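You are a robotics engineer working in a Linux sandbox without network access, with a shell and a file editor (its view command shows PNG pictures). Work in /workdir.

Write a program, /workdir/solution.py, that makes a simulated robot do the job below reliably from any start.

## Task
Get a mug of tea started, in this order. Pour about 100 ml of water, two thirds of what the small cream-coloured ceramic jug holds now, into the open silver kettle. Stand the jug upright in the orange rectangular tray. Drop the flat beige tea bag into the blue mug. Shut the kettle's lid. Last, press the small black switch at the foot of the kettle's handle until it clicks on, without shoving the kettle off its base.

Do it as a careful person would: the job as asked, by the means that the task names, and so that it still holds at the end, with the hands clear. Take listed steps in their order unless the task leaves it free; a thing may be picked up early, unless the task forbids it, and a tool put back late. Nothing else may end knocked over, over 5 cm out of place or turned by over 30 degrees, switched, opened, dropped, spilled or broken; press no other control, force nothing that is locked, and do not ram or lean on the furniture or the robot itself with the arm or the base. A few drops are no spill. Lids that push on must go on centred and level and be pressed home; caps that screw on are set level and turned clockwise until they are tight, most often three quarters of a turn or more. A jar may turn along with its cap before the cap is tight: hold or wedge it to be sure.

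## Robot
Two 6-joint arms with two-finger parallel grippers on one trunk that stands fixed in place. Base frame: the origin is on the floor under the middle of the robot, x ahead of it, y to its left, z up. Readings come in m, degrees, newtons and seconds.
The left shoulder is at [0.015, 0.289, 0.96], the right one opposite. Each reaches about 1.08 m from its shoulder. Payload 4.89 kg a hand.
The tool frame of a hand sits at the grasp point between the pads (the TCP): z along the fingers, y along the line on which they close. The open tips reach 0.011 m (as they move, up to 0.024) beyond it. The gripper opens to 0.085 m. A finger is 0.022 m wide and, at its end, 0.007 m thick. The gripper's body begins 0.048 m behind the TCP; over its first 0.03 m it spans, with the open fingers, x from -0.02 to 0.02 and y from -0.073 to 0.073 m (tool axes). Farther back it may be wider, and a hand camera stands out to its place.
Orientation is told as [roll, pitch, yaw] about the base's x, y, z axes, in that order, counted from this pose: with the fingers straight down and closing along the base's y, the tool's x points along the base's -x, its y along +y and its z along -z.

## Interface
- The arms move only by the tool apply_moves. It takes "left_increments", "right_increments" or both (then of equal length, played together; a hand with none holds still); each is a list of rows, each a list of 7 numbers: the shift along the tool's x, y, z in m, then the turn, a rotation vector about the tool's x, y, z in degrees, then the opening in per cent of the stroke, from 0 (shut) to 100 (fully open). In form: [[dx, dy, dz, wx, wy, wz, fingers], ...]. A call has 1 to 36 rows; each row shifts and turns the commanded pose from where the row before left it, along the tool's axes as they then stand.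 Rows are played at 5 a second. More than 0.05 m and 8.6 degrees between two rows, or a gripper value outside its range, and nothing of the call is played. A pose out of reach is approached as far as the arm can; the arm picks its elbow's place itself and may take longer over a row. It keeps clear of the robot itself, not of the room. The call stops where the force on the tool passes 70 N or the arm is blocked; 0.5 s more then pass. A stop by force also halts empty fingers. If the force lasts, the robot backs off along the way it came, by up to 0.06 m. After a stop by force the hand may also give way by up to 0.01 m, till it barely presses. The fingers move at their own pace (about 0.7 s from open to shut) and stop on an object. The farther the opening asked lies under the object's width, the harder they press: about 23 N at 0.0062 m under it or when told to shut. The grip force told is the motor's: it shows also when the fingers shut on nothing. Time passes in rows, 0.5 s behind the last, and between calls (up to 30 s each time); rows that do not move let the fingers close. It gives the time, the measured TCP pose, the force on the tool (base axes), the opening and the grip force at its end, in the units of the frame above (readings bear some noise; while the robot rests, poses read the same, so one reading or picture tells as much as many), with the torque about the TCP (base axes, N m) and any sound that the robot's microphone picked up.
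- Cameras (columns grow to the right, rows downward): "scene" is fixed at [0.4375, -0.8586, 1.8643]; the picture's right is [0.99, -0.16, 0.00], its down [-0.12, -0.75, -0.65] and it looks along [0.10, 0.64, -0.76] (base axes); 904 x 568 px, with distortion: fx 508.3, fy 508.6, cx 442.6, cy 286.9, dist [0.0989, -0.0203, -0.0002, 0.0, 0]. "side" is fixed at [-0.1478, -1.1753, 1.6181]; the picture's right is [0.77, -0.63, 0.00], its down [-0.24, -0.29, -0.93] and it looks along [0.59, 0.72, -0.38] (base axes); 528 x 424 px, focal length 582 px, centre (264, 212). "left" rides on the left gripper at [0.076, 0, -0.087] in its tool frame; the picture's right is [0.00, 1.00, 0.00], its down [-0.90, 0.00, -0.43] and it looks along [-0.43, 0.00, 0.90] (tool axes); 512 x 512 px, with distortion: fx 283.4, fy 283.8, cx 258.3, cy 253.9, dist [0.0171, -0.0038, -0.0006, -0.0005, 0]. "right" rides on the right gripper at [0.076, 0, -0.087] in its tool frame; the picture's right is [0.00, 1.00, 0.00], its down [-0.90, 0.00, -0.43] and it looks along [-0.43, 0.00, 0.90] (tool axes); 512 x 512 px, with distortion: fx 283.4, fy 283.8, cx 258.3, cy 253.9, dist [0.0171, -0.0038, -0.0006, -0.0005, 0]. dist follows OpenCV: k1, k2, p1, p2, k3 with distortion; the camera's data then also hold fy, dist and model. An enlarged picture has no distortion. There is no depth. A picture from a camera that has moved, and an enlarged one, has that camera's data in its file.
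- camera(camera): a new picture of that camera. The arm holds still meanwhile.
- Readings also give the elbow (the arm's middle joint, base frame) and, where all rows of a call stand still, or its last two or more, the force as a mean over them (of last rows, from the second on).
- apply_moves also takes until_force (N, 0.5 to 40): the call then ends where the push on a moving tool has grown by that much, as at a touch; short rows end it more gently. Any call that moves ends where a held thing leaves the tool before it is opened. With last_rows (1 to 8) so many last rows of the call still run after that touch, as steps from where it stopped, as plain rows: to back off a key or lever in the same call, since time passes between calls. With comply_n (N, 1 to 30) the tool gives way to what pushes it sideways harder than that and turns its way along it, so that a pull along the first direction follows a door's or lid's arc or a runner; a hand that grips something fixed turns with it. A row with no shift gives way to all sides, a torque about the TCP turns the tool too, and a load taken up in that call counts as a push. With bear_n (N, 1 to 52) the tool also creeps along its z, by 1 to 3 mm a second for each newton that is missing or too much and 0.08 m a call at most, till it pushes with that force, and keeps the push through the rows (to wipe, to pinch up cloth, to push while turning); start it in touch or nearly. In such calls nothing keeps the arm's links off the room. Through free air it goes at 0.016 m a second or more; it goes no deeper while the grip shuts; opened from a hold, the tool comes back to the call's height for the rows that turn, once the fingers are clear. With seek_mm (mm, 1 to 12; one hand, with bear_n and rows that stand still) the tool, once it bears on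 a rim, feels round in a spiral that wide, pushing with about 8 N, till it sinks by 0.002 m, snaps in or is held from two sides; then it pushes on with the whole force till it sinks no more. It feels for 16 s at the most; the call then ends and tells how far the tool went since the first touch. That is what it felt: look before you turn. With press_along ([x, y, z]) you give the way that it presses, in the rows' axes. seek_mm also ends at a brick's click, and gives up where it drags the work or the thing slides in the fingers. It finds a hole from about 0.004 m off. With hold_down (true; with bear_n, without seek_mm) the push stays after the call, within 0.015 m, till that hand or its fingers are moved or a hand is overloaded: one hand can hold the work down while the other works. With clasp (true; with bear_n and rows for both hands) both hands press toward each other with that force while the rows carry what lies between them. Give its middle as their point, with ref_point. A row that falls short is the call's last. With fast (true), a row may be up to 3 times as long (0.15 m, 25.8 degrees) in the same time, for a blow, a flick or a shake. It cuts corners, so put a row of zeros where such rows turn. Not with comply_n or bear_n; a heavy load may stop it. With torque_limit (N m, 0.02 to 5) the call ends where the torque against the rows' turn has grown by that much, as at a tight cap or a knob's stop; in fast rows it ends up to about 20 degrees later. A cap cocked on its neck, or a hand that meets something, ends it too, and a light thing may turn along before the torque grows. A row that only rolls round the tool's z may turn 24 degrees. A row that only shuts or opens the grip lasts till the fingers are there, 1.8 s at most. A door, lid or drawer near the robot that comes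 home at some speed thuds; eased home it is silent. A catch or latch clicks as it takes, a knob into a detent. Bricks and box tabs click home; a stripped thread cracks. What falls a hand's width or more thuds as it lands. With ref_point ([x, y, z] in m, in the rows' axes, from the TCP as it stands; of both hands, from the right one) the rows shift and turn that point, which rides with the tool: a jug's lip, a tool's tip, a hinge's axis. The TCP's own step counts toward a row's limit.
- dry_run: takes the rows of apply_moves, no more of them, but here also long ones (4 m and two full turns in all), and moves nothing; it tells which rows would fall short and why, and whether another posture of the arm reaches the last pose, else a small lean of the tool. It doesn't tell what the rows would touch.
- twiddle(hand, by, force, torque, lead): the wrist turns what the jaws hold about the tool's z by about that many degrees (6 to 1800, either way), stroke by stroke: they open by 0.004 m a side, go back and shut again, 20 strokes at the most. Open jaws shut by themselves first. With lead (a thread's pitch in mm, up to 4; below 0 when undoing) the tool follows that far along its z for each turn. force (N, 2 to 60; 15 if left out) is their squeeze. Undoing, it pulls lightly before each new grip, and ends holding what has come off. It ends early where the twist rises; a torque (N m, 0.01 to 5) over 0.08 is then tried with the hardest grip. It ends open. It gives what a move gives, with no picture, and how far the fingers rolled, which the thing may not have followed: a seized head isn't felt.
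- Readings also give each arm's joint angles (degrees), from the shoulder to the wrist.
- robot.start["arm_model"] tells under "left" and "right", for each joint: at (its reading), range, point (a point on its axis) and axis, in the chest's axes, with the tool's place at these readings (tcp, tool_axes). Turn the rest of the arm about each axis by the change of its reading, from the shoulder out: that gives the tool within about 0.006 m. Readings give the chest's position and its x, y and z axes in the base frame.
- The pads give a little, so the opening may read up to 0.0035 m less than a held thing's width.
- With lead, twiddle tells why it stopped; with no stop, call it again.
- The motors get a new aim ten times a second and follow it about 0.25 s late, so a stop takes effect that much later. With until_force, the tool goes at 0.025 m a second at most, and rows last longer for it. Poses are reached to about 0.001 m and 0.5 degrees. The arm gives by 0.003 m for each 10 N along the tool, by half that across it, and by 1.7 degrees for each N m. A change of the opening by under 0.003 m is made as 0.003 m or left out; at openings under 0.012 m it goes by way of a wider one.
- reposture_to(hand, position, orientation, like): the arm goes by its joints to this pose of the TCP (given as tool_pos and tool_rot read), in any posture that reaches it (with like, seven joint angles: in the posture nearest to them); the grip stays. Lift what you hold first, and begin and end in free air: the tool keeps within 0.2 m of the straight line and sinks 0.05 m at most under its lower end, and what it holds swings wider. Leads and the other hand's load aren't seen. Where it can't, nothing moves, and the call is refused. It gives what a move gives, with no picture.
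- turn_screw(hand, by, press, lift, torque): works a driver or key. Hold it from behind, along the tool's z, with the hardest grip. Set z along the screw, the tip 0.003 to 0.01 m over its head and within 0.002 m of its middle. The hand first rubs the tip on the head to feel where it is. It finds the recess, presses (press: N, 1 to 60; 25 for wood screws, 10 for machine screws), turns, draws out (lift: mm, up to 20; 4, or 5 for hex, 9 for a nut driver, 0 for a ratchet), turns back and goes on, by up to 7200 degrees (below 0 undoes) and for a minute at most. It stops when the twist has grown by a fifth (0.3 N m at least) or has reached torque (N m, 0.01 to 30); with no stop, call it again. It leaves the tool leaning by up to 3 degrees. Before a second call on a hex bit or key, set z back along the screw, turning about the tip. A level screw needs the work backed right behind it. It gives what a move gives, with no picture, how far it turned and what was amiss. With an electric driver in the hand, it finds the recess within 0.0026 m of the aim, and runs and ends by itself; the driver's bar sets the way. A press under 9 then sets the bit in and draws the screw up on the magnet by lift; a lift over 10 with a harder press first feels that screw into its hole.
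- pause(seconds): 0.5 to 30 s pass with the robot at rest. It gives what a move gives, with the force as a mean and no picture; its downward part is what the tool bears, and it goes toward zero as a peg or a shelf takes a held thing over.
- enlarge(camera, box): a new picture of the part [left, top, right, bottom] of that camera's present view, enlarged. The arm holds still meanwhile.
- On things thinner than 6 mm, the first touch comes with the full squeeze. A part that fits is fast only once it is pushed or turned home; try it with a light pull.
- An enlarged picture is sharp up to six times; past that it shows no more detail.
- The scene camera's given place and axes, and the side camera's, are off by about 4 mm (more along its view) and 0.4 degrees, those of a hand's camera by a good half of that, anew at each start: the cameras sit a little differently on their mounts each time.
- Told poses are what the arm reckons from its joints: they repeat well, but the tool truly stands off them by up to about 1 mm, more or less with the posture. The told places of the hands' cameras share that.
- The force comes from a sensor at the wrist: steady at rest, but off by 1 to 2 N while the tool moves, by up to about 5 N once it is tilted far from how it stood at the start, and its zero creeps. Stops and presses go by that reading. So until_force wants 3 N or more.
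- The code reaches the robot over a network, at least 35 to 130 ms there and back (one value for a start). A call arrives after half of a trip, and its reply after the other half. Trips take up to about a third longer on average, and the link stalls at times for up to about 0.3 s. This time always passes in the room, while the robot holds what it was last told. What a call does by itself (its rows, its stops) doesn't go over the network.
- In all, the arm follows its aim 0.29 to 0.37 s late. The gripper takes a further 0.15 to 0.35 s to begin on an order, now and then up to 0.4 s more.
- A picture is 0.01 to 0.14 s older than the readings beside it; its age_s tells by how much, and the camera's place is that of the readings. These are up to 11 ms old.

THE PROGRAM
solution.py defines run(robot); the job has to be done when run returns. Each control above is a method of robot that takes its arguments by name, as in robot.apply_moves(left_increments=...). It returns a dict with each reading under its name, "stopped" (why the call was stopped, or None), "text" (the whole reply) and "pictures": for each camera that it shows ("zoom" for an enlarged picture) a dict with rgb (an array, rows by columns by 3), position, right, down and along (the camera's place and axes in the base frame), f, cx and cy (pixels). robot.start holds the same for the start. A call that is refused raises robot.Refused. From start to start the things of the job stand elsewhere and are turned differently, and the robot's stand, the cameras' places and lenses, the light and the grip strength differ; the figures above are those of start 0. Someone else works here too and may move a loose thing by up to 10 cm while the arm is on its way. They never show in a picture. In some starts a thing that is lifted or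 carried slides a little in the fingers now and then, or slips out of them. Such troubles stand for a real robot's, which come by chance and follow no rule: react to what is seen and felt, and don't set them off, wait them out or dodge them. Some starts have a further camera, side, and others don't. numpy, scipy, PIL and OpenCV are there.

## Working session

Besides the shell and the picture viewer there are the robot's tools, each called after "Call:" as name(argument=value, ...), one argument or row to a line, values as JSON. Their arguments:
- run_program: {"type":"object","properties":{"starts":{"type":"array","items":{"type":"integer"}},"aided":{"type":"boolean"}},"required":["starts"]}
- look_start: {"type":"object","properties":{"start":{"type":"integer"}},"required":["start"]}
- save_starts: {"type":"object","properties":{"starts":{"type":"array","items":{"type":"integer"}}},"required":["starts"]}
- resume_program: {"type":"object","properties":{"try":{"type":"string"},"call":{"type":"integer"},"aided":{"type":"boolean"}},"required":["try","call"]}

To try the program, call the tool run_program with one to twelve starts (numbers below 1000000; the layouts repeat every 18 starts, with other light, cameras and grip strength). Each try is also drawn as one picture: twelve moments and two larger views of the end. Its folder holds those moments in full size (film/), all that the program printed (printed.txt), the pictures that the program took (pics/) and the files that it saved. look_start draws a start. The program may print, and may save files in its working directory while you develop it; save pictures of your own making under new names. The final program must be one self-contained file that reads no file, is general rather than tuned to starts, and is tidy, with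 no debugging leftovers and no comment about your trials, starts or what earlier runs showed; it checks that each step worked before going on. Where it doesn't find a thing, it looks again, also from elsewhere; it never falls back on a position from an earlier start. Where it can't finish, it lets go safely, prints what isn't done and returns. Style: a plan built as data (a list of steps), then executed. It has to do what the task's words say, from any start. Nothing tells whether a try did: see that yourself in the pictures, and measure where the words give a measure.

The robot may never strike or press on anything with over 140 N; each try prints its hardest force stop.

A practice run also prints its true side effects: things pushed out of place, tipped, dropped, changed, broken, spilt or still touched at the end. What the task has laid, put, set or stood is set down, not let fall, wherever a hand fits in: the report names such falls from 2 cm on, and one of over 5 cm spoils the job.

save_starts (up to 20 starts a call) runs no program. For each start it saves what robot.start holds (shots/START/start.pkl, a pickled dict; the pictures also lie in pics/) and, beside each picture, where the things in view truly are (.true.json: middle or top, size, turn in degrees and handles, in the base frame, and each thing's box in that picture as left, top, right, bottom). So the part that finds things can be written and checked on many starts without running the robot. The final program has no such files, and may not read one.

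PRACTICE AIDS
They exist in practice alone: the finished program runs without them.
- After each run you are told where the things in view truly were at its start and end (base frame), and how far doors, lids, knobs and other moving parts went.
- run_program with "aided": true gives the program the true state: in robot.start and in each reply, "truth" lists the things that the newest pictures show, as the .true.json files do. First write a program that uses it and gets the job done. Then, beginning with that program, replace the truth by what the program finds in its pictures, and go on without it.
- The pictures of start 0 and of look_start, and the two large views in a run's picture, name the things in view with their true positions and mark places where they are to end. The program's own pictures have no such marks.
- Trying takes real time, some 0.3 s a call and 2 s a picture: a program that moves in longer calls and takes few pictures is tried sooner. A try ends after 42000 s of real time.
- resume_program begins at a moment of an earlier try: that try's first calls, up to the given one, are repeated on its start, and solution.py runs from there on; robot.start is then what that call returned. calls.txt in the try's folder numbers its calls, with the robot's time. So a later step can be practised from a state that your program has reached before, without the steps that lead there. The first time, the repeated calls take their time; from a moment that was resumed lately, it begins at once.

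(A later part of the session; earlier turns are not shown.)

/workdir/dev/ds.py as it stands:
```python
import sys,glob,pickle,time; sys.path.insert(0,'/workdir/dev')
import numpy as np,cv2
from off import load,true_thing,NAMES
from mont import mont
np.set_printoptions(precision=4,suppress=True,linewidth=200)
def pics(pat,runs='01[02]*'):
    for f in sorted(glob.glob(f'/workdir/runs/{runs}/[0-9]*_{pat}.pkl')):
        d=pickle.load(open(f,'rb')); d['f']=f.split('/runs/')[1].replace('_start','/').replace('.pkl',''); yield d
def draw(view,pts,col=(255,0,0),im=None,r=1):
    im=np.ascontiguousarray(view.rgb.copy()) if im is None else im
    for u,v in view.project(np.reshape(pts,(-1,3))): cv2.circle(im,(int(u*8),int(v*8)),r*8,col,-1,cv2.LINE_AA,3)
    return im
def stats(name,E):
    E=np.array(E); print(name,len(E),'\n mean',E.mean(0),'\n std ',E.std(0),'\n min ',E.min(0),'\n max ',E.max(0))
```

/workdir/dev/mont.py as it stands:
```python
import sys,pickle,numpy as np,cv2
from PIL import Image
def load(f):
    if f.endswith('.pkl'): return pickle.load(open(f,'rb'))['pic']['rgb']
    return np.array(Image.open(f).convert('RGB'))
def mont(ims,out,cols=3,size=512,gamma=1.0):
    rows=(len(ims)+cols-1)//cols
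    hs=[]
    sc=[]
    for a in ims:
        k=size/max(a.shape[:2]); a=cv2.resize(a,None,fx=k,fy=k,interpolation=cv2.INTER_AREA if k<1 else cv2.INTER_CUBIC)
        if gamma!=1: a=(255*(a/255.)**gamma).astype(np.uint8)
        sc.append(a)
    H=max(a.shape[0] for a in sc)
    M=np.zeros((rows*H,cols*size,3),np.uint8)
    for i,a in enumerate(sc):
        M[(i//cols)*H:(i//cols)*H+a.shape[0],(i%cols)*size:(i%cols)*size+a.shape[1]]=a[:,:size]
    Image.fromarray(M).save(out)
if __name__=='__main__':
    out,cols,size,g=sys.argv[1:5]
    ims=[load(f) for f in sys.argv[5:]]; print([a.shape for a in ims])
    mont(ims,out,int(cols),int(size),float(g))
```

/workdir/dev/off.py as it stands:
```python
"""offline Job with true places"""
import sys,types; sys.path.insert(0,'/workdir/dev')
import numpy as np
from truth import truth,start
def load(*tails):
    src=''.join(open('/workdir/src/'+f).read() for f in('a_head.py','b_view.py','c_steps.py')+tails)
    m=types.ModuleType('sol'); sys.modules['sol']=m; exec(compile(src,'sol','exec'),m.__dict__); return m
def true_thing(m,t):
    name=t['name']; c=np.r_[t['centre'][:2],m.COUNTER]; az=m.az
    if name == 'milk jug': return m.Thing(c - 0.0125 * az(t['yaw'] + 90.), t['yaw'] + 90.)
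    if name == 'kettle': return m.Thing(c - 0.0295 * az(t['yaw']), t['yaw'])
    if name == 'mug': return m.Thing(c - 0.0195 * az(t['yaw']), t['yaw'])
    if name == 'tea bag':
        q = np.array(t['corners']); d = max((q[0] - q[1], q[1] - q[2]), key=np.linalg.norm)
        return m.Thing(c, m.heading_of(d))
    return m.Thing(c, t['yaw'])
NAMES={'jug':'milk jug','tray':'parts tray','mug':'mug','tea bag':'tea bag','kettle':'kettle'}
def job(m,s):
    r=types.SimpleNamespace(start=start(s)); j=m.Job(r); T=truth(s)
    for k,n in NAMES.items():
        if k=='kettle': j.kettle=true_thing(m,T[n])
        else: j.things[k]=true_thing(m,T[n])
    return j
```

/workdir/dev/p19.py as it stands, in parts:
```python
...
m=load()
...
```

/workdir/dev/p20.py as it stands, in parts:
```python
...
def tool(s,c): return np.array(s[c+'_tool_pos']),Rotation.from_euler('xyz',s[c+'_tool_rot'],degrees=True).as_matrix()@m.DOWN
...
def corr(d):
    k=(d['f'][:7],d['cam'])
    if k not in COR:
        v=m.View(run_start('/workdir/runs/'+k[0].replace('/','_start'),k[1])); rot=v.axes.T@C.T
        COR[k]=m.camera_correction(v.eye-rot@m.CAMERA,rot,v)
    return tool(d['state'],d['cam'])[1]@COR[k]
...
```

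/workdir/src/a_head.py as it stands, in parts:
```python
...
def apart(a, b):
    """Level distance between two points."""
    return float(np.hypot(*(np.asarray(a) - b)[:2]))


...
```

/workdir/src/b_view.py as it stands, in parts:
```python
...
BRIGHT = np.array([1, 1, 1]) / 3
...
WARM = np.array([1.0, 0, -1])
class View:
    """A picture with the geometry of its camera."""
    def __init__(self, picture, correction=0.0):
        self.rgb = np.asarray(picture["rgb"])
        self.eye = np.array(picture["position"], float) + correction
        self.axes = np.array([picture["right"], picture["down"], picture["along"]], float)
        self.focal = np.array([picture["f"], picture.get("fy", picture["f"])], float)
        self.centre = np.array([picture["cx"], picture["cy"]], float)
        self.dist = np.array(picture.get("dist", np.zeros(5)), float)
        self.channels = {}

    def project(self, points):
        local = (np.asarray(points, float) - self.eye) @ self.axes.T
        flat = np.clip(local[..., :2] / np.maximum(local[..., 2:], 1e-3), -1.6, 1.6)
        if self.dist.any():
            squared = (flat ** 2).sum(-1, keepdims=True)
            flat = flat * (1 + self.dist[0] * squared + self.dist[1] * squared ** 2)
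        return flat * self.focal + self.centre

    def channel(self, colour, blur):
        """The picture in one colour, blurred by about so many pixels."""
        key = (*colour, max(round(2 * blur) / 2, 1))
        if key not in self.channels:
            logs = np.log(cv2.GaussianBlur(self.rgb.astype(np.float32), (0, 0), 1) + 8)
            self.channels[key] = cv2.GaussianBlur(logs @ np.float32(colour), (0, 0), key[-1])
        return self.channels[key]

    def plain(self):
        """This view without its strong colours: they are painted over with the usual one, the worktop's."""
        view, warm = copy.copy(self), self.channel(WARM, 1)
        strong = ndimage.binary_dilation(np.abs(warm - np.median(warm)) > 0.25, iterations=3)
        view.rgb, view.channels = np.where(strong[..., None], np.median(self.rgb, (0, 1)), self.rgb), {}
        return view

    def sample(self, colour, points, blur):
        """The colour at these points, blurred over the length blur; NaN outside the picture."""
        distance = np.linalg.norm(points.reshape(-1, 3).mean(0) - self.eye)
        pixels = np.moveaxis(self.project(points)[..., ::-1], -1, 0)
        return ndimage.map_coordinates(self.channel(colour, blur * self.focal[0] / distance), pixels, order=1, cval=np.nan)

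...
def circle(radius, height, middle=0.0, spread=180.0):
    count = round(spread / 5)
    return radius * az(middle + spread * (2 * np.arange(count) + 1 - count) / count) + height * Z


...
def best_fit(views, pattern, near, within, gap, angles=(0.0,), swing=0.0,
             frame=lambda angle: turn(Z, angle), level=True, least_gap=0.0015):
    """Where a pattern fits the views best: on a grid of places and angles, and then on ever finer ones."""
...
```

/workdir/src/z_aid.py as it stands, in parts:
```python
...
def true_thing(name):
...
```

Call:
run_program(
  starts=[302,304,306,307,309,311,312,314,316,317,319,321],
  aided=true,
)

```text
start 302: the program ran to its end; ended at 14 s after 8 calls; force stops 0; side effects: none; picture: runs/015_start302/film.png
truly, at the start (base frame, m): milk jug middle [0.492, -0.101, 0.971], turned 3.0 degrees; kettle middle [0.831, 0.149, 1.031], turned -78.0 degrees; parts tray middle [0.56, -0.439, 0.94], turned 93.0 degrees; tea bag middle [0.55, 0.03, 0.924]; mug middle [0.546, 0.439, 0.966], turned 19.0 degrees; kettle lid middle [0.836, 0.13, 1.177], turned to 82.0 degrees (shut 0.0, open 82.0); kettle switch middle [0.89, 0.088, 0.958], turned to -0.0 degrees (shut 0.0, open 14.0)
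truly, at the end (base frame, m): milk jug middle [0.492, -0.101, 0.971], turned 3.0 degrees; kettle middle [0.831, 0.149, 1.031], turned -78.0 degrees; parts tray middle [0.56, -0.439, 0.94], turned 93.0 degrees; tea bag middle [0.55, 0.03, 0.924]; mug middle [0.546, 0.439, 0.966], turned 19.0 degrees; kettle lid middle [0.836, 0.13, 1.177], turned to 82.0 degrees (shut 0.0, open 82.0); kettle switch middle [0.89, 0.088, 0.958], turned to -0.0 degrees (shut 0.0, open 14.0); wipes pack middle [0.782, 0.455, 1.054], turned -88.0 degrees; mug cupboard door middle [0.709, 0.239, 1.736], turned to 0.0 degrees (shut 0.0, open 100.0)
truly, parts that move: kettle lid turns from 0 (shut) to 82 (open) degrees: 82 at the start, 82 to 82 on the way, 82 at the end; kettle switch turns from 0 (shut) to 14 (open) degrees: -0 at the start, -0 to -0 on the way, -0 at the end; glass cupboard door turns from 0 (shut) to 100 (open) degrees: 0 at the start, 0 to 0 on the way, 0 at the end; mug cupboard door turns from 0 (shut) to 100 (open) degrees: 0 at the start, 0 to 0 on the way, 0 at the end
[ 3.9089  0.     -5.0932] [ 0.   1.5 -4.2] 13.4

start 304: the program ran to its end; ended at 13 s after 8 calls; force stops 0; side effects: none; picture: runs/015_start304/film.png
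truly, at the start (base frame, m): milk jug middle [0.552, -0.153, 0.971], turned 120.0 degrees; kettle middle [0.831, 0.149, 1.031], turned -78.0 degrees; parts tray middle [0.561, -0.531, 0.94], turned 143.0 degrees; tea bag middle [0.55, 0.03, 0.924]; mug middle [0.53, 0.466, 0.966], turned 75.0 degrees; kettle lid middle [0.836, 0.13, 1.177], turned to 82.0 degrees (shut 0.0, open 82.0); kettle switch middle [0.89, 0.088, 0.958], turned to -0.0 degrees (shut 0.0, open 14.0)
truly, at the end (base frame, m): milk jug middle [0.552, -0.153, 0.971], turned 120.0 degrees; kettle middle [0.831, 0.149, 1.031], turned -78.0 degrees; parts tray middle [0.561, -0.531, 0.94], turned 143.0 degrees; tea bag middle [0.55, 0.03, 0.924]; mug middle [0.53, 0.466, 0.966], turned 75.0 degrees; kettle lid middle [0.836, 0.13, 1.177], turned to 82.0 degrees (shut 0.0, open 82.0); kettle switch middle [0.89, 0.088, 0.958], turned to -0.0 degrees (shut 0.0, open 14.0); wipes pack middle [0.782, 0.455, 1.054], turned -88.0 degrees; mug cupboard door middle [0.709, 0.239, 1.736], turned to 0.0 degrees (shut 0.0, open 100.0)
truly, parts that move: kettle lid turns from 0 (shut) to 82 (open) degrees: 82 at the start, 82 to 82 on the way, 82 at the end; kettle switch turns from 0 (shut) to 14 (open) degrees: -0 at the start, -0 to -0 on the way, -0 at the end; glass cupboard door turns from 0 (shut) to 100 (open) degrees: 0 at the start, 0 to 0 on the way, 0 at the end; mug cupboard door turns from 0 (shut) to 100 (open) degrees: 0 at the start, 0 to 0 on the way, 0 at the end
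[0.3  1.5  2.55] [-0.45 -1.2   0.9 ] 13.2

start 306: the program ran to its end; ended at 14 s after 8 calls; force stops 0; side effects: none; picture: runs/015_start306/film.png
truly, at the start (base frame, m): milk jug middle [0.526, -0.176, 0.971], turned -4.0 degrees; kettle middle [0.831, 0.099, 1.031], turned -78.0 degrees; parts tray middle [0.614, -0.518, 0.94], turned 68.0 degrees; tea bag middle [0.55, -0.02, 0.924]; mug middle [0.583, 0.374, 0.966], turned -72.0 degrees; kettle lid middle [0.836, 0.08, 1.177], turned to 82.0 degrees (shut 0.0, open 82.0); kettle switch middle [0.89, 0.038, 0.958], turned to -0.0 degrees (shut 0.0, open 14.0)
truly, at the end (base frame, m): milk jug middle [0.526, -0.176, 0.971], turned -4.0 degrees; kettle middle [0.831, 0.099, 1.031], turned -78.0 degrees; parts tray middle [0.614, -0.518, 0.94], turned 68.0 degrees; tea bag middle [0.55, -0.02, 0.924]; mug middle [0.583, 0.374, 0.966], turned -72.0 degrees; kettle lid middle [0.836, 0.08, 1.177], turned to 82.0 degrees (shut 0.0, open 82.0); kettle switch middle [0.89, 0.038, 0.958], turned to -0.0 degrees (shut 0.0, open 14.0); wipes pack middle [0.782, 0.405, 1.054], turned -88.0 degrees
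truly, parts that move: kettle lid turns from 0 (shut) to 82 (open) degrees: 82 at the start, 82 to 82 on the way, 82 at the end; kettle switch turns from 0 (shut) to 14 (open) degrees: -0 at the start, -0 to -0 on the way, -0 at the end; glass cupboard door turns from 0 (shut) to 100 (open) degrees: 0 at the start, 0 to 0 on the way, 0 at the end
[-2.6903  0.9     5.5547] [-0.6052  1.801  -1.1958] 14.4

start 307: the program ran to its end; ended at 14 s after 8 calls; force stops 0; side effects: none; picture: runs/015_start307/film.png
truly, at the start (base frame, m): milk jug middle [0.653, -0.06, 0.971], turned -90.0 degrees; kettle middle [0.881, 0.199, 1.031], turned -78.0 degrees; parts tray middle [0.64, -0.28, 0.94], turned 0.0 degrees; tea bag middle [0.6, 0.08, 0.924]; mug middle [0.63, 0.401, 0.966], turned -90.0 degrees; kettle lid middle [0.886, 0.181, 1.177], turned to 82.0 degrees (shut 0.0, open 82.0); kettle switch middle [0.94, 0.138, 0.958], turned to -0.0 degrees (shut 0.0, open 14.0)
truly, at the end (base frame, m): milk jug middle [0.653, -0.06, 0.971], turned -90.0 degrees; kettle middle [0.881, 0.199, 1.031], turned -78.0 degrees; parts tray middle [0.64, -0.28, 0.94], turned 0.0 degrees; tea bag middle [0.6, 0.08, 0.924]; mug middle [0.63, 0.401, 0.966], turned -90.0 degrees; kettle lid middle [0.886, 0.181, 1.177], turned to 82.0 degrees (shut 0.0, open 82.0); kettle switch middle [0.94, 0.138, 0.958], turned to -0.0 degrees (shut 0.0, open 14.0)
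truly, parts that move: kettle lid turns from 0 (shut) to 82 (open) degrees: 82 at the start, 82 to 82 on the way, 82 at the end; kettle switch turns from 0 (shut) to 14 (open) degrees: -0 at the start, -0 to -0 on the way, -0 at the end
[-0.1495 -0.1495 -0.3005] [-0.5929  1.0571 -4.0492] 13.6

start 309: the program ran to its end; ended at 13 s after 8 calls; force stops 0; side effects: none; picture: runs/015_start309/film.png
truly, at the start (base frame, m): milk jug middle [0.491, -0.245, 0.971], turned -6.0 degrees; kettle middle [0.831, 0.149, 1.031], turned -78.0 degrees; parts tray middle [0.667, -0.512, 0.94], turned -110.0 degrees; tea bag middle [0.55, 0.03, 0.924]; mug middle [0.566, 0.426, 0.966], turned -125.0 degrees; kettle lid middle [0.836, 0.131, 1.177], turned to 82.0 degrees (shut 0.0, open 82.0); kettle switch middle [0.89, 0.088, 0.958], turned to -0.0 degrees (shut 0.0, open 14.0)
truly, at the end (base frame, m): milk jug middle [0.491, -0.245, 0.971], turned -6.0 degrees; kettle middle [0.831, 0.149, 1.031], turned -78.0 degrees; parts tray middle [0.667, -0.512, 0.94], turned -110.0 degrees; tea bag middle [0.55, 0.03, 0.924]; mug middle [0.566, 0.426, 0.966], turned -125.0 degrees; kettle lid middle [0.836, 0.131, 1.177], turned to 82.0 degrees (shut 0.0, open 82.0); kettle switch middle [0.89, 0.088, 0.958], turned to -0.0 degrees (shut 0.0, open 14.0); wipes pack middle [0.782, 0.455, 1.054], turned -88.0 degrees; mug cupboard door middle [0.709, 0.239, 1.736], turned to 0.0 degrees (shut 0.0, open 100.0)
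truly, parts that move: kettle lid turns from 0 (shut) to 82 (open) degrees: 82 at the start, 82 to 82 on the way, 82 at the end; kettle switch turns from 0 (shut) to 14 (open) degrees: -0 at the start, -0 to -0 on the way, -0 at the end; glass cupboard door turns from 0 (shut) to 100 (open) degrees: 0 at the start, 0 to 0 on the way, 0 at the end; mug cupboard door turns from 0 (shut) to 100 (open) degrees: 0 at the start, 0 to 0 on the way, 0 at the end
[0.75 1.2  1.35] [-2.1   0.9   0.15] 13.4

start 311: the program ran to its end; ended at 15 s after 8 calls; force stops 0; side effects: none; picture: runs/015_start311/film.png
truly, at the start (base frame, m): milk jug middle [0.559, -0.185, 0.971], turned 140.0 degrees; kettle middle [0.831, 0.149, 1.031], turned -78.0 degrees; parts tray middle [0.606, -0.452, 0.94], turned -166.0 degrees; tea bag middle [0.55, 0.03, 0.924]; mug middle [0.551, 0.351, 0.966], turned -47.0 degrees; kettle lid middle [0.836, 0.131, 1.177], turned to 82.0 degrees (shut 0.0, open 82.0); kettle switch middle [0.89, 0.088, 0.958], turned to -0.0 degrees (shut 0.0, open 14.0)
truly, at the end (base frame, m): milk jug middle [0.559, -0.185, 0.971], turned 140.0 degrees; kettle middle [0.831, 0.149, 1.031], turned -78.0 degrees; parts tray middle [0.606, -0.452, 0.94], turned -166.0 degrees; tea bag middle [0.55, 0.03, 0.924]; mug middle [0.551, 0.351, 0.966], turned -47.0 degrees; kettle lid middle [0.836, 0.131, 1.177], turned to 82.0 degrees (shut 0.0, open 82.0); kettle switch middle [0.89, 0.088, 0.958], turned to -0.0 degrees (shut 0.0, open 14.0); wipes pack middle [0.782, 0.455, 1.054], turned -88.0 degrees; mug cupboard door middle [0.709, 0.239, 1.736], turned to 0.0 degrees (shut 0.0, open 100.0)
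truly, parts that move: kettle lid turns from 0 (shut) to 82 (open) degrees: 82 at the start, 82 to 82 on the way, 82 at the end; kettle switch turns from 0 (shut) to 14 (open) degrees: -0 at the start, -0 to -0 on the way, -0 at the end; glass cupboard door turns from 0 (shut) to 100 (open) degrees: 0 at the start, 0 to 0 on the way, 0 at the end; mug cupboard door turns from 0 (shut) to 100 (open) degrees: 0 at the start, 0 to 0 on the way, 0 at the end
[-0.3 -0.3  0.9] [-0.9  0.3 -0.6] 14.4

start 312: the program ran to its end; ended at 14 s after 8 calls; force stops 0; side effects: none; picture: runs/015_start312/film.png
truly, at the start (base frame, m): milk jug middle [0.52, 0.045, 0.971], turned 13.0 degrees; kettle middle [0.831, 0.249, 1.031], turned -78.0 degrees; parts tray middle [0.682, -0.438, 0.94], turned -81.0 degrees; tea bag middle [0.55, 0.13, 0.924]; mug middle [0.523, 0.263, 0.966], turned 133.0 degrees; kettle lid middle [0.836, 0.23, 1.177], turned to 82.0 degrees (shut 0.0, open 82.0); kettle switch middle [0.89, 0.188, 0.958], turned to -0.0 degrees (shut 0.0, open 14.0)
truly, at the end (base frame, m): milk jug middle [0.52, 0.045, 0.971], turned 13.0 degrees; kettle middle [0.831, 0.249, 1.031], turned -78.0 degrees; parts tray middle [0.682, -0.438, 0.94], turned -81.0 degrees; tea bag middle [0.55, 0.13, 0.924]; mug middle [0.523, 0.263, 0.966], turned 133.0 degrees; kettle lid middle [0.836, 0.23, 1.177], turned to 82.0 degrees (shut 0.0, open 82.0); kettle switch middle [0.89, 0.188, 0.958], turned to -0.0 degrees (shut 0.0, open 14.0); mug cupboard door middle [0.709, 0.339, 1.736], turned to 0.0 degrees (shut 0.0, open 100.0); wipes pack middle [0.782, 0.555, 1.054], turned -88.0 degrees; sugar dish middle [0.655, 0.288, 0.939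], turned -90.0 degrees
truly, parts that move: kettle lid turns from 0 (shut) to 82 (open) degrees: 82 at the start, 82 to 82 on the way, 82 at the end; kettle switch turns from 0 (shut) to 14 (open) degrees: -0 at the start, -0 to -0 on the way, -0 at the end; mug cupboard door turns from 0 (shut) to 100 (open) degrees: 0 at the start, 0 to 0 on the way, 0 at the end
[-1.6445 -1.05    3.1529] [-0.45  0.45 -1.5 ] 13.5

start 314: the program ran to its end; ended at 14 s after 8 calls; force stops 0; side effects: none; picture: runs/015_start314/film.png
truly, at the start (base frame, m): milk jug middle [0.629, -0.083, 0.971], turned 29.0 degrees; kettle middle [0.881, 0.199, 1.031], turned -78.0 degrees; parts tray middle [0.627, -0.477, 0.94], turned 45.0 degrees; tea bag middle [0.6, 0.08, 0.924]; mug middle [0.552, 0.238, 0.966], turned 40.0 degrees; kettle lid middle [0.886, 0.18, 1.177], turned to 82.0 degrees (shut 0.0, open 82.0); kettle switch middle [0.94, 0.138, 0.958], turned to -0.0 degrees (shut 0.0, open 14.0)
truly, at the end (base frame, m): milk jug middle [0.629, -0.083, 0.971], turned 29.0 degrees; kettle middle [0.881, 0.199, 1.031], turned -78.0 degrees; parts tray middle [0.627, -0.477, 0.94], turned 45.0 degrees; tea bag middle [0.6, 0.08, 0.924]; mug middle [0.552, 0.238, 0.966], turned 40.0 degrees; kettle lid middle [0.886, 0.18, 1.177], turned to 82.0 degrees (shut 0.0, open 82.0); kettle switch middle [0.94, 0.138, 0.958], turned to -0.0 degrees (shut 0.0, open 14.0)
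truly, parts that move: kettle lid turns from 0 (shut) to 82 (open) degrees: 82 at the start, 82 to 82 on the way, 82 at the end; kettle switch turns from 0 (shut) to 14 (open) degrees: -0 at the start, -0 to -0 on the way, -0 at the end
[-0.745  -2.1    -2.8513] [-1.95 -0.3   1.95] 13.7

start 316: the program ran to its end; ended at 14 s after 8 calls; force stops 0; side effects: none; picture: runs/015_start316/film.png
truly, at the start (base frame, m): milk jug middle [0.557, -0.149, 0.971], turned 64.0 degrees; kettle middle [0.831, 0.149, 1.031], turned -78.0 degrees; parts tray middle [0.576, -0.452, 0.94], turned 101.0 degrees; tea bag middle [0.55, 0.03, 0.924]; mug middle [0.587, 0.465, 0.966], turned 55.0 degrees; kettle lid middle [0.836, 0.13, 1.177], turned to 82.0 degrees (shut 0.0, open 82.0); kettle switch middle [0.89, 0.088, 0.958], turned to -0.0 degrees (shut 0.0, open 14.0)
truly, at the end (base frame, m): milk jug middle [0.557, -0.149, 0.971], turned 64.0 degrees; kettle middle [0.831, 0.149, 1.031], turned -78.0 degrees; parts tray middle [0.576, -0.452, 0.94], turned 101.0 degrees; tea bag middle [0.55, 0.03, 0.924]; mug middle [0.587, 0.465, 0.966], turned 55.0 degrees; kettle lid middle [0.836, 0.13, 1.177], turned to 82.0 degrees (shut 0.0, open 82.0); kettle switch middle [0.89, 0.088, 0.958], turned to -0.0 degrees (shut 0.0, open 14.0); wipes pack middle [0.782, 0.455, 1.054], turned -88.0 degrees; mug cupboard door middle [0.709, 0.239, 1.736], turned to 0.0 degrees (shut 0.0, open 100.0)
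truly, parts that move: kettle lid turns from 0 (shut) to 82 (open) degrees: 82 at the start, 82 to 82 on the way, 82 at the end; kettle switch turns from 0 (shut) to 14 (open) degrees: -0 at the start, -0 to -0 on the way, -0 at the end; glass cupboard door turns from 0 (shut) to 100 (open) degrees: 0 at the start, 0 to 0 on the way, 0 at the end; mug cupboard door turns from 0 (shut) to 100 (open) degrees: 0 at the start, 0 to 0 on the way, 0 at the end
[-2.25 -1.8   0.9 ] [ 0.75   -1.4982 -1.0526] 13.6

start 317: the program ran to its end; ended at 14 s after 8 calls; force stops 0; side effects: none; picture: runs/015_start317/film.png
truly, at the start (base frame, m): milk jug middle [0.588, -0.175, 0.971], turned 17.0 degrees; kettle middle [0.881, 0.099, 1.031], turned -78.0 degrees; parts tray middle [0.581, -0.377, 0.94], turned 13.0 degrees; tea bag middle [0.6, -0.02, 0.924]; mug middle [0.575, 0.435, 0.966], turned -89.0 degrees; kettle lid middle [0.886, 0.08, 1.177], turned to 82.0 degrees (shut 0.0, open 82.0); kettle switch middle [0.94, 0.038, 0.958], turned to -0.0 degrees (shut 0.0, open 14.0)
truly, at the end (base frame, m): milk jug middle [0.588, -0.175, 0.971], turned 17.0 degrees; kettle middle [0.881, 0.099, 1.031], turned -78.0 degrees; parts tray middle [0.581, -0.377, 0.94], turned 13.0 degrees; tea bag middle [0.6, -0.02, 0.924]; mug middle [0.575, 0.435, 0.966], turned -89.0 degrees; kettle lid middle [0.886, 0.08, 1.177], turned to 82.0 degrees (shut 0.0, open 82.0); kettle switch middle [0.94, 0.038, 0.958], turned to -0.0 degrees (shut 0.0, open 14.0); wipes pack middle [0.832, 0.405, 1.054], turned -88.0 degrees
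truly, parts that move: kettle lid turns from 0 (shut) to 82 (open) degrees: 82 at the start, 82 to 82 on the way, 82 at the end; kettle switch turns from 0 (shut) to 14 (open) degrees: -0 at the start, -0 to -0 on the way, -0 at the end
[-0.4508 -0.4492 -1.8   ] [-1.0479 -1.2018  0.3   ] 14.1

start 319: the program ran to its end; ended at 14 s after 8 calls; force stops 0; side effects: none; picture: runs/015_start319/film.png
truly, at the start (base frame, m): milk jug middle [0.65, -0.015, 0.971], turned 155.0 degrees; kettle middle [0.831, 0.099, 1.031], turned -78.0 degrees; parts tray middle [0.531, -0.391, 0.94], turned -15.0 degrees; tea bag middle [0.55, -0.02, 0.924]; mug middle [0.632, 0.417, 0.966], turned -13.0 degrees; kettle lid middle [0.836, 0.08, 1.177], turned to 82.0 degrees (shut 0.0, open 82.0); kettle switch middle [0.89, 0.038, 0.958], turned to -0.0 degrees (shut 0.0, open 14.0)
truly, at the end (base frame, m): milk jug middle [0.65, -0.015, 0.971], turned 155.0 degrees; kettle middle [0.831, 0.099, 1.031], turned -78.0 degrees; parts tray middle [0.531, -0.391, 0.94], turned -15.0 degrees; tea bag middle [0.55, -0.02, 0.924]; mug middle [0.632, 0.417, 0.966], turned -13.0 degrees; kettle lid middle [0.836, 0.08, 1.177], turned to 82.0 degrees (shut 0.0, open 82.0); kettle switch middle [0.89, 0.038, 0.958], turned to -0.0 degrees (shut 0.0, open 14.0); wipes pack middle [0.782, 0.405, 1.054], turned -88.0 degrees
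truly, parts that move: kettle lid turns from 0 (shut) to 82 (open) degrees: 82 at the start, 82 to 82 on the way, 82 at the end; kettle switch turns from 0 (shut) to 14 (open) degrees: -0 at the start, -0 to -0 on the way, -0 at the end; glass cupboard door turns from 0 (shut) to 100 (open) degrees: 0 at the start, 0 to 0 on the way, 0 at the end
[ 4.5   1.95 -1.2 ] [-0.6005  0.299  -0.9   ] 13.8

start 321: the program ran to its end; ended at 15 s after 8 calls; force stops 0; side effects: none; picture: runs/015_start321/film.png
truly, at the start (base frame, m): milk jug middle [0.636, -0.087, 0.971], turned 165.0 degrees; kettle middle [0.831, 0.199, 1.031], turned -78.0 degrees; parts tray middle [0.508, -0.41, 0.94], turned -6.0 degrees; tea bag middle [0.55, 0.08, 0.924]; mug middle [0.574, 0.531, 0.966], turned 25.0 degrees; kettle lid middle [0.836, 0.18, 1.177], turned to 82.0 degrees (shut 0.0, open 82.0); kettle switch middle [0.89, 0.138, 0.958], turned to -0.0 degrees (shut 0.0, open 14.0)
truly, at the end (base frame, m): milk jug middle [0.636, -0.087, 0.971], turned 165.0 degrees; kettle middle [0.831, 0.199, 1.031], turned -78.0 degrees; parts tray middle [0.508, -0.41, 0.94], turned -6.0 degrees; tea bag middle [0.55, 0.08, 0.924]; mug middle [0.574, 0.531, 0.966], turned 25.0 degrees; kettle lid middle [0.836, 0.18, 1.177], turned to 82.0 degrees (shut 0.0, open 82.0); wipes pack middle [0.782, 0.505, 1.054], turned -88.0 degrees; mug cupboard door middle [0.709, 0.289, 1.736], turned to 0.0 degrees (shut 0.0, open 100.0)
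truly, parts that move: kettle lid turns from 0 (shut) to 82 (open) degrees: 82 at the start, 82 to 82 on the way, 82 at the end; kettle switch turns from 0 (shut) to 14 (open) degrees: -0 at the start, -0 to -0 on the way, -0 at the end; glass cupboard door turns from 0 (shut) to 100 (open) degrees: 0 at the start, 0 to 0 on the way, 0 at the end; mug cupboard door turns from 0 (shut) to 100 (open) degrees: 0 at the start, 0 to 0 on the way, 0 at the end
[-1.1945  1.8042  0.4479] [-3.9047 -2.6932  1.35  ] 14.4
```

```bash
cd /workdir/dev; cat > q1.py <<'E'
from ds import *
ims=[d['pic']['rgb'] for d in pics('search_*','015*')]
mont(ims[:18],'/workdir/view/a.png',6,260)
print(len(ims),ims[0].shape)
E
python3 q1.py
```

```text
36 (512, 512, 3)
```

View /workdir/view/a.png

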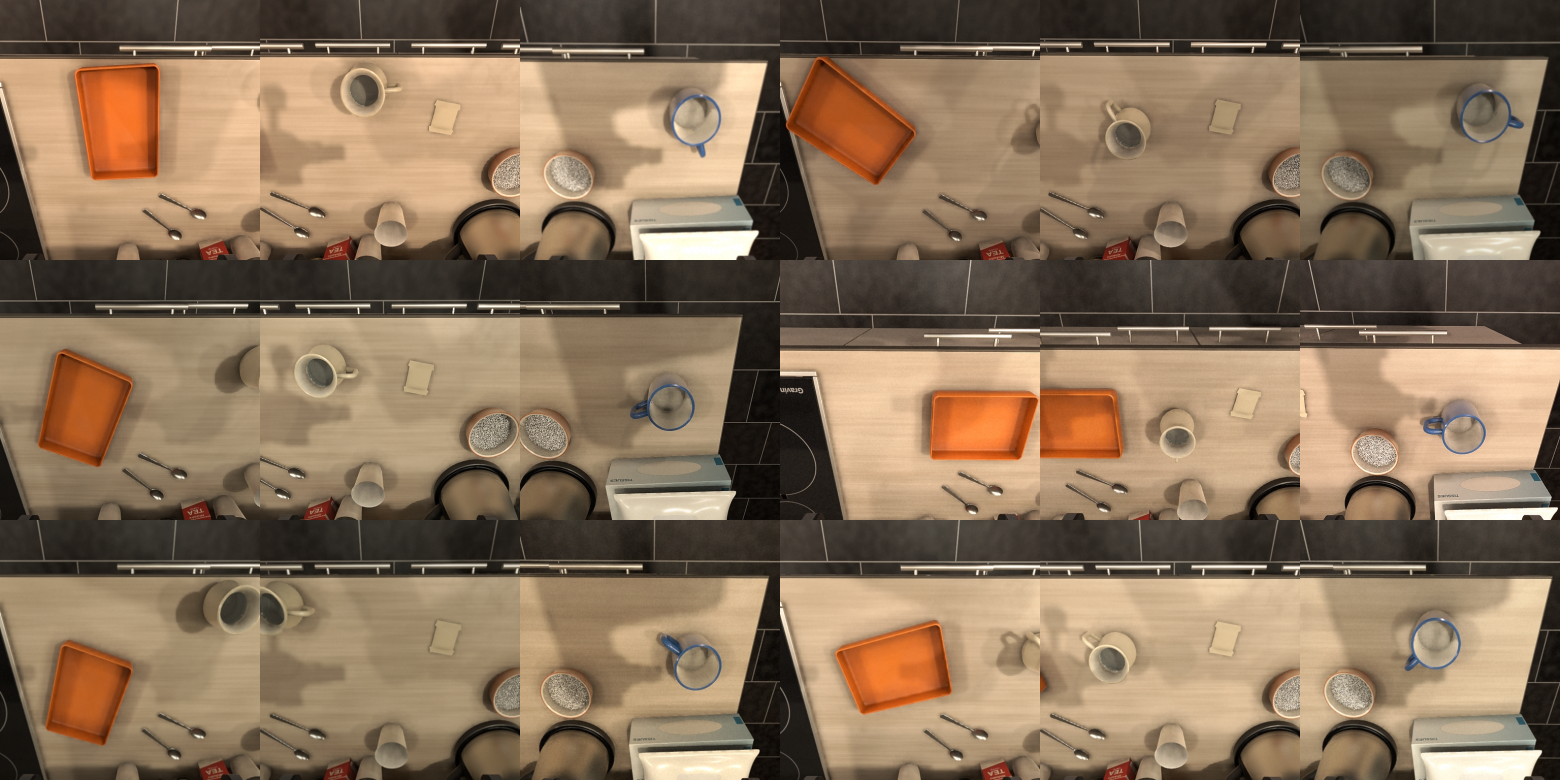

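```bash
cd /workdir/src; python3 - <<'E'
s=open('b_view.py').read()
old=s[s.index('    def channel(self'):s.index('    def sample(')]
new='''    def channel(self, colour, blur):
        """The picture in one colour, blurred by about so many pixels."""
        key = (*colour, max(round(2 * blur) / 2, 1))
        if key not in self.channels:
            plane = np.log(cv2.GaussianBlur(self.rgb.astype(np.float32), (0, 0), 1) + 8) @ np.float32(colour)
            if self.masked is not None:
                plane[self.masked] = np.median(plane[~self.masked])
            self.channels[key] = cv2.GaussianBlur(plane, (0, 0), key[-1])
        return self.channels[key]

    def plain(self):
        """This view with what is dark or of a strong colour painted over in the usual colour, the worktop's."""
        bright, warm = self.channel(BRIGHT, 1), self.channel(WARM, 1)
        lit = bright > np.percentile(bright, 70) - 0.9
        masked = ndimage.binary_dilation(~lit | (np.abs(warm - np.median(warm[lit])) > 0.2), iterations=3)
        view = copy.copy(self)
        view.masked, view.channels = None if masked.all() else masked, {}
        return view

'''
s=s.replace(old,new).replace("        self.channels = {}\n\n    def project","        self.masked, self.channels = None, {}\n\n    def project")
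open('b_view.py','w').write(s)
E
cd ../dev; cat > q2.py <<'E'
from p20 import *
import sys
cfg={'jug':(m.jug_pattern,.003,(0.,),0,.1),'mug':(m.mug_pattern,.004,(0.,),0,.09),'tray':(m.tray_pattern,.008,np.arange(0,180,7.5),4,.04),'tea bag':(m.bag_pattern,.005,np.arange(0,180,18.),9,0)}
for name in sys.argv[1:]:
    pat,gap,hs,sw,h=cfg[name]
    P=[];N=[];t0=time.time();n=0
    for d in pics('search_*','015*'):
        pos,rot=tool(d['state'],d['cam']); v=m.View(d['pic'],rot@d['corr']); n+=1
        t=true_thing(m,d['truth'][NAMES[name]]); b=m.best_fit([v.plain() if name=='tea bag' else v],pat,np.r_[.6,pos[1],.92],.3,gap,hs,sw)
        uv=v.project(t.at+h*m.Z); inview=30<uv[0]<480 and 20<uv[1]<490
        if m.apart(b.at,t.at)<.02: P.append((round(b.score,2),round(m.apart(b.at,t.at)*1000)))
        else:
            near=min(d['truth'].values(),key=lambda q:m.apart(q['centre'],b.at))
            N.append((round(float(b.score),2),d['f'][4:11],(b.at[:2]).round(2).tolist(),near['name'],round(m.apart(near['centre'],b.at),2)))
            if inview: print('MISS',name,d['f'],uv.round(),N[-1])
    print(name,'%.1fs'%((time.time()-t0)/n),'pos',[(float('%.2f'%a),b) for a,b in sorted(P)],'\n  neg',*sorted(N)[::-1][:8],sep='\n   ')
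E
(python3 q2.py 'tea bag' mug > /tmp/a.txt &  python3 q2.py jug tray > /tmp/b.txt; wait); cat /tmp/a.txt /tmp/b.txt
```

```text
MISS tea bag 015/309/001_search_rz [363. 233.] (0.65, '309/001', [0.49, -0.25], 'milk jug', 0.01)
tea bag
   3.0s
   pos
   [(0.6, 0), (0.61, 1), (0.65, 3), (0.68, 1), (0.69, 1), (0.7, 0), (0.72, 2), (0.74, 1), (0.75, 1), (0.76, 2), (0.81, 0), (0.88, 1)]
   
  neg
   (0.65, '309/001', [0.49, -0.25], 'milk jug', 0.01)
   (0.46, '311/000', [0.57, -0.18], 'milk jug', 0.02)
   (0.44, '307/002', [0.85, 0.25], 'kettle', 0.06)
   (0.43, '317/000', [0.58, -0.19], 'milk jug', 0.02)
   (0.43, '314/000', [0.44, -0.62], 'parts tray', 0.23)
   (0.43, '311/002', [0.81, 0.13], 'kettle lid', 0.02)
   (0.43, '302/002', [0.48, 0.53], 'mug', 0.11)
   (0.42, '307/000', [0.52, -0.21], 'parts tray', 0.14)
mug
   0.4s
   pos
   [(0.73, 1), (0.73, 3), (0.77, 1), (0.77, 3), (0.79, 2), (0.79, 2), (0.8, 3), (0.82, 0), (0.82, 1), (0.82, 2), (0.85, 0), (0.85, 2)]
   
  neg
   (0.14, '302/001', [0.63, 0.16], 'tea bag', 0.15)
   (0.13, '311/001', [0.63, 0.15], 'tea bag', 0.15)
   (0.12, '316/001', [0.63, 0.15], 'tea bag', 0.15)
   (0.12, '309/001', [0.63, 0.15], 'tea bag', 0.15)
   (0.12, '307/000', [0.58, -0.24], 'parts tray', 0.07)
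   (0.11, '321/001', [0.83, -0.14], 'milk jug', 0.2)
   (0.11, '319/000', [0.82, -0.27], 'glass cupboard door', 0.18)
   (0.11, '306/001', [0.62, 0.12], 'tea bag', 0.16)
jug
   2.3s
   pos
   [(0.27, 3), (0.43, 1), (0.49, 1), (0.5, 3), (0.51, 2), (0.52, 0), (0.53, 2), (0.54, 1), (0.55, 1), (0.55, 2), (0.56, 2), (0.57, 1), (0.59, 2), (0.63, 2)]
   
  neg
   (0.29, '302/002', [0.62, 0.22], 'mug cupboard door', 0.09)
   (0.28, '316/002', [0.62, 0.22], 'mug cupboard door', 0.1)
   (0.28, '311/002', [0.62, 0.22], 'mug cupboard door', 0.09)
   (0.28, '307/002', [0.66, 0.26], 'mug', 0.14)
   (0.27, '321/002', [0.62, 0.26], 'mug cupboard door', 0.1)
   (0.26, '309/002', [0.62, 0.22], 'mug cupboard door', 0.09)
   (0.25, '314/002', [0.66, 0.25], 'mug', 0.11)
   (0.25, '304/002', [0.62, 0.22], 'mug cupboard door', 0.09)
tray
   1.3s
   pos
   [(0.19, 13), (0.33, 3), (0.74, 2), (0.82, 2), (0.84, 1), (0.85, 1), (0.85, 2), (0.88, 0), (0.88, 1), (0.88, 1), (0.89, 2), (0.9, 1), (0.91, 1), (0.92, 2), (0.93, 2)]
   
  neg
   (0.16, '311/002', [0.54, 0.22], 'mug', 0.13)
   (0.13, '309/002', [0.45, 0.45], 'mug', 0.12)
   (0.12, '321/002', [0.63, 0.6], 'mug', 0.09)
   (0.12, '314/002', [0.6, 0.14], 'tea bag', 0.06)
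   (0.12, '312/002', [0.52, 0.17], 'tea bag', 0.05)
   (0.12, '306/002', [0.7, 0.62], 'wipes pack', 0.23)
   (0.11, '319/002', [0.72, 0.63], 'mug', 0.23)
   (0.11, '316/002', [0.83, 0.21], 'kettle', 0.06)
```

```bash
cd /workdir/dev; ls ../runs/012_start216/*.pkl | xargs -n1 basename | tr '\n' ' '; ls ../runs/014_start218/*.pkl | xargs -n1 basename | tr '\n' ' '; cat chan.py; cat > q1.py <<'E'
from ds import *
from chan import chans
a=[d['pic']['rgb'] for d in pics('bag_to_mug_lz')]
b=[d['pic']['rgb'] for d in pics('see_*','014*')]
mont(a[:12]+b[:6],'/workdir/view/a.png',6,260)
print(len(a),len(b))
E
python3 q1.py
```

```text
000_search_rz.pkl 001_search_rz.pkl 002_search_lz.pkl 003_locate_kettle_lz.pkl 004_locate_kettle_lz.pkl 005_locate_kettle_lz.pkl 006_inspect-jug_rz.pkl 007_confirm-jug_rz.pkl 008_inspect-jug_rz.pkl 009_confirm-jug_lz.pkl 010_check_hold_lz.pkl 011_check_hold_lz.pkl 012_check_hold_lz.pkl 013_check_hold_lz.pkl 014_inspect-tray_rz.pkl 015_inspect-jug_rz.pkl 016_confirm-jug_rz.pkl 017_check_hold_rz.pkl 018_jug_to_tray_r.pkl 019_check_hold_rz.pkl 020_check_hold_rz.pkl 021_inspect-jug_rz.pkl 022_inspect-tray_rz.pkl 023_inspect-mug_lz.pkl 024_inspect-bag_lz.pkl 025_confirm-bag_lz.pkl 026_bag_to_mug_l.pkl 027_inspect-mug_lz.pkl 028_bag_to_mug_lz.pkl 029_locate_kettle_rz.pkl 030_locate_kettle_rz.pkl 031_shut_lid_rz.pkl 032_press_switch_rz.pkl 033_press_switch_rz.pkl 000_see_lz.pkl 001_see_lz.pkl 002_see_lz.pkl 003_see_lz.pkl 004_see_lz.pkl 005_see_lz.pkl 006_see_lz.pkl 007_see_lz.pkl 008_see_lz.pkl import sys,pickle,glob,cv2,numpy as np
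sys.path.insert(0,'/workdir/dev'); from mont import *
def chans(a,s=1.0):
    L=np.log(cv2.GaussianBlur(a.astype(np.float32),(0,0),s)+8)
    g=L[...,1]-(L[...,0]+L[...,2])/2; w=L[...,0]-L[...,2]
    f=lambda x,k:np.repeat(np.clip(128+(x-np.median(x))*k,0,255).astype(np.uint8)[...,None],3,2)
    return f(g,1800),f(w,600)
if __name__=='__main__':
    ims=[load(f) for f in sys.argv[1:]]
    C=[chans(a) for a in ims]
    mont(ims+[c[0] for c in C]+[c[1] for c in C],'/workdir/view/a.png',len(ims),min(420,1900//len(ims)))
16 9
```

View /workdir/view/a.png

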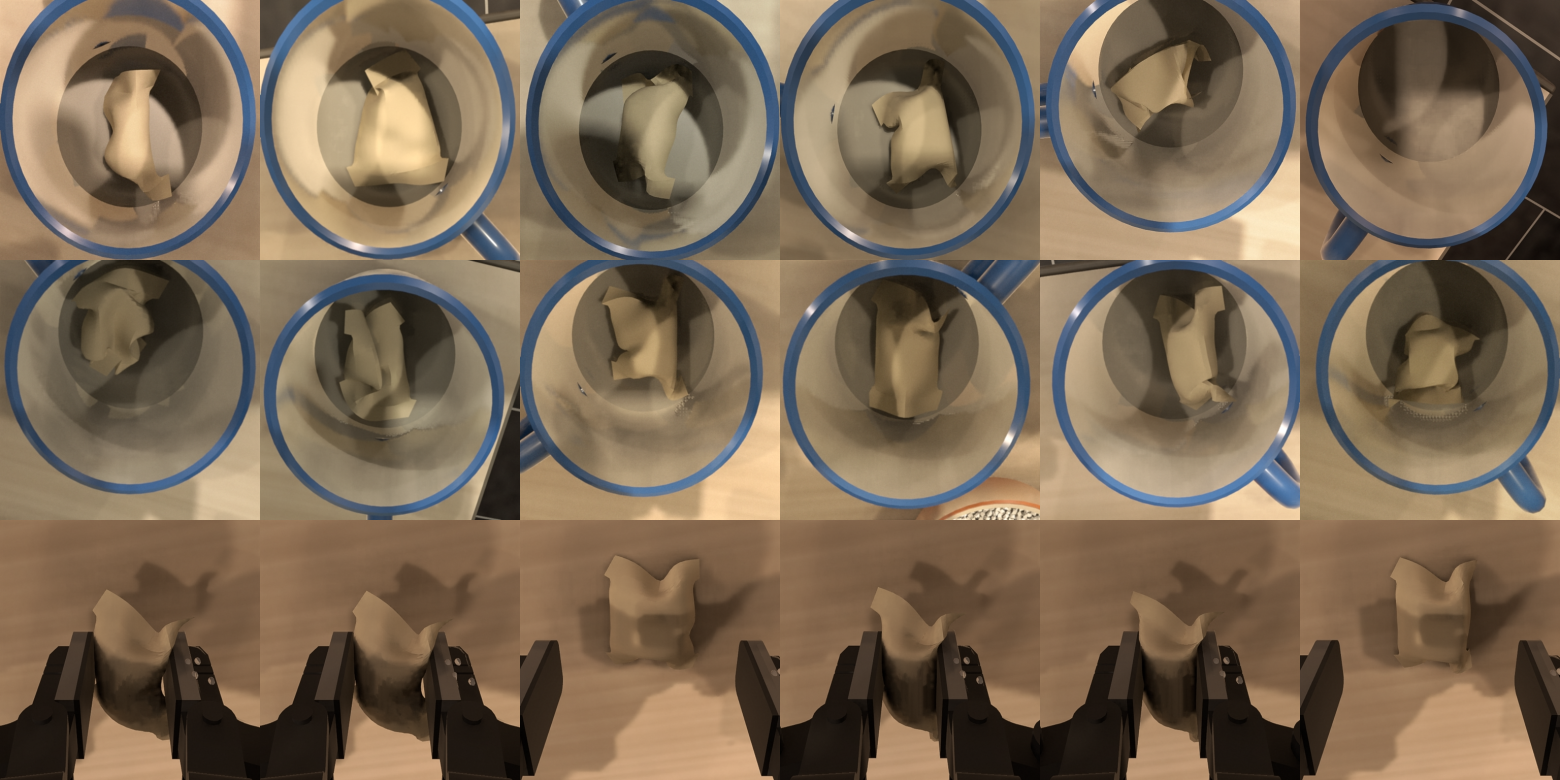

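```bash
cd /workdir/dev; cat > q1.py <<'E'
from ds import *
a=[d['pic']['rgb'] for d in pics('shut_lid_*','012*')]
b=[d['pic']['rgb'] for d in pics('press_switch_*','012*')]
k=[d['pic']['rgb'] for d in pics('locate_kettle_r*','012*')]
mont(a[:4]+k[:2]+b[:12],'/workdir/view/a.png',6,260)
print(len(a),len(b))
E
python3 q1.py
cat > q3.py <<'E'
from p20 import *
az=m.az
for tag in('inspect-mug_*','bag_to_mug_lz'):
  R=[]
  for d in pics(tag):
    v=m.View(d['pic'],corr(d)); t=true_thing(m,d['truth']['mug']); b=d['truth']['tea bag']['centre']; inside=m.apart(b,t.at)<.03 and b[2]<.99
    pts=t.at+np.concatenate([m.circle(r,.012) for r in(.006,.013,.019,.024)])
    near=pts+(v.eye-pts)*((.092-.012)/(v.eye[2]-pts[:,2]))[:,None]; ok=np.hypot(*(near-t.at)[:,:2].T)<.033
    row=[inside,ok.mean()]
    for c in(m.CREAM,m.WARM,m.CREAM*4+m.WARM):
        s=v.sample(c,pts[ok],.001); row.append(np.nanpercentile(s,90)-np.nanpercentile(s,10))
    R.append(row)
  R=np.array(R)
  for k in(0,1):
    if (R[:,0]==k).any(): stats(tag+str(k),R[R[:,0]==k])
E
python3 q3.py
```

```text
11 22
inspect-mug_*0 24 
 mean [0.     1.     0.0204 0.1162 0.1935] 
 std  [0.     0.     0.003  0.0219 0.0289] 
 min  [0.     1.     0.0131 0.0783 0.1488] 
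 max  [0.     1.     0.0256 0.1517 0.2411]
inspect-mug_*1 15 
 mean [1.     1.     0.0357 0.1805 0.32  ] 
 std  [0.     0.     0.005  0.0308 0.0476] 
 min  [1.     1.     0.0258 0.1097 0.2094] 
 max  [1.     1.     0.0447 0.2424 0.3917]
bag_to_mug_lz0 1 
 mean [0.     1.     0.0183 0.1308 0.1949] 
 std  [0. 0. 0. 0. 0.] 
 min  [0.     1.     0.0183 0.1308 0.1949] 
 max  [0.     1.     0.0183 0.1308 0.1949]
bag_to_mug_lz1 15 
 mean [1.     1.     0.0353 0.1785 0.3112] 
 std  [0.     0.     0.005  0.0268 0.0459] 
 min  [1.     1.     0.0262 0.1329 0.2308] 
 max  [1.     1.     0.0428 0.2326 0.3846]
```

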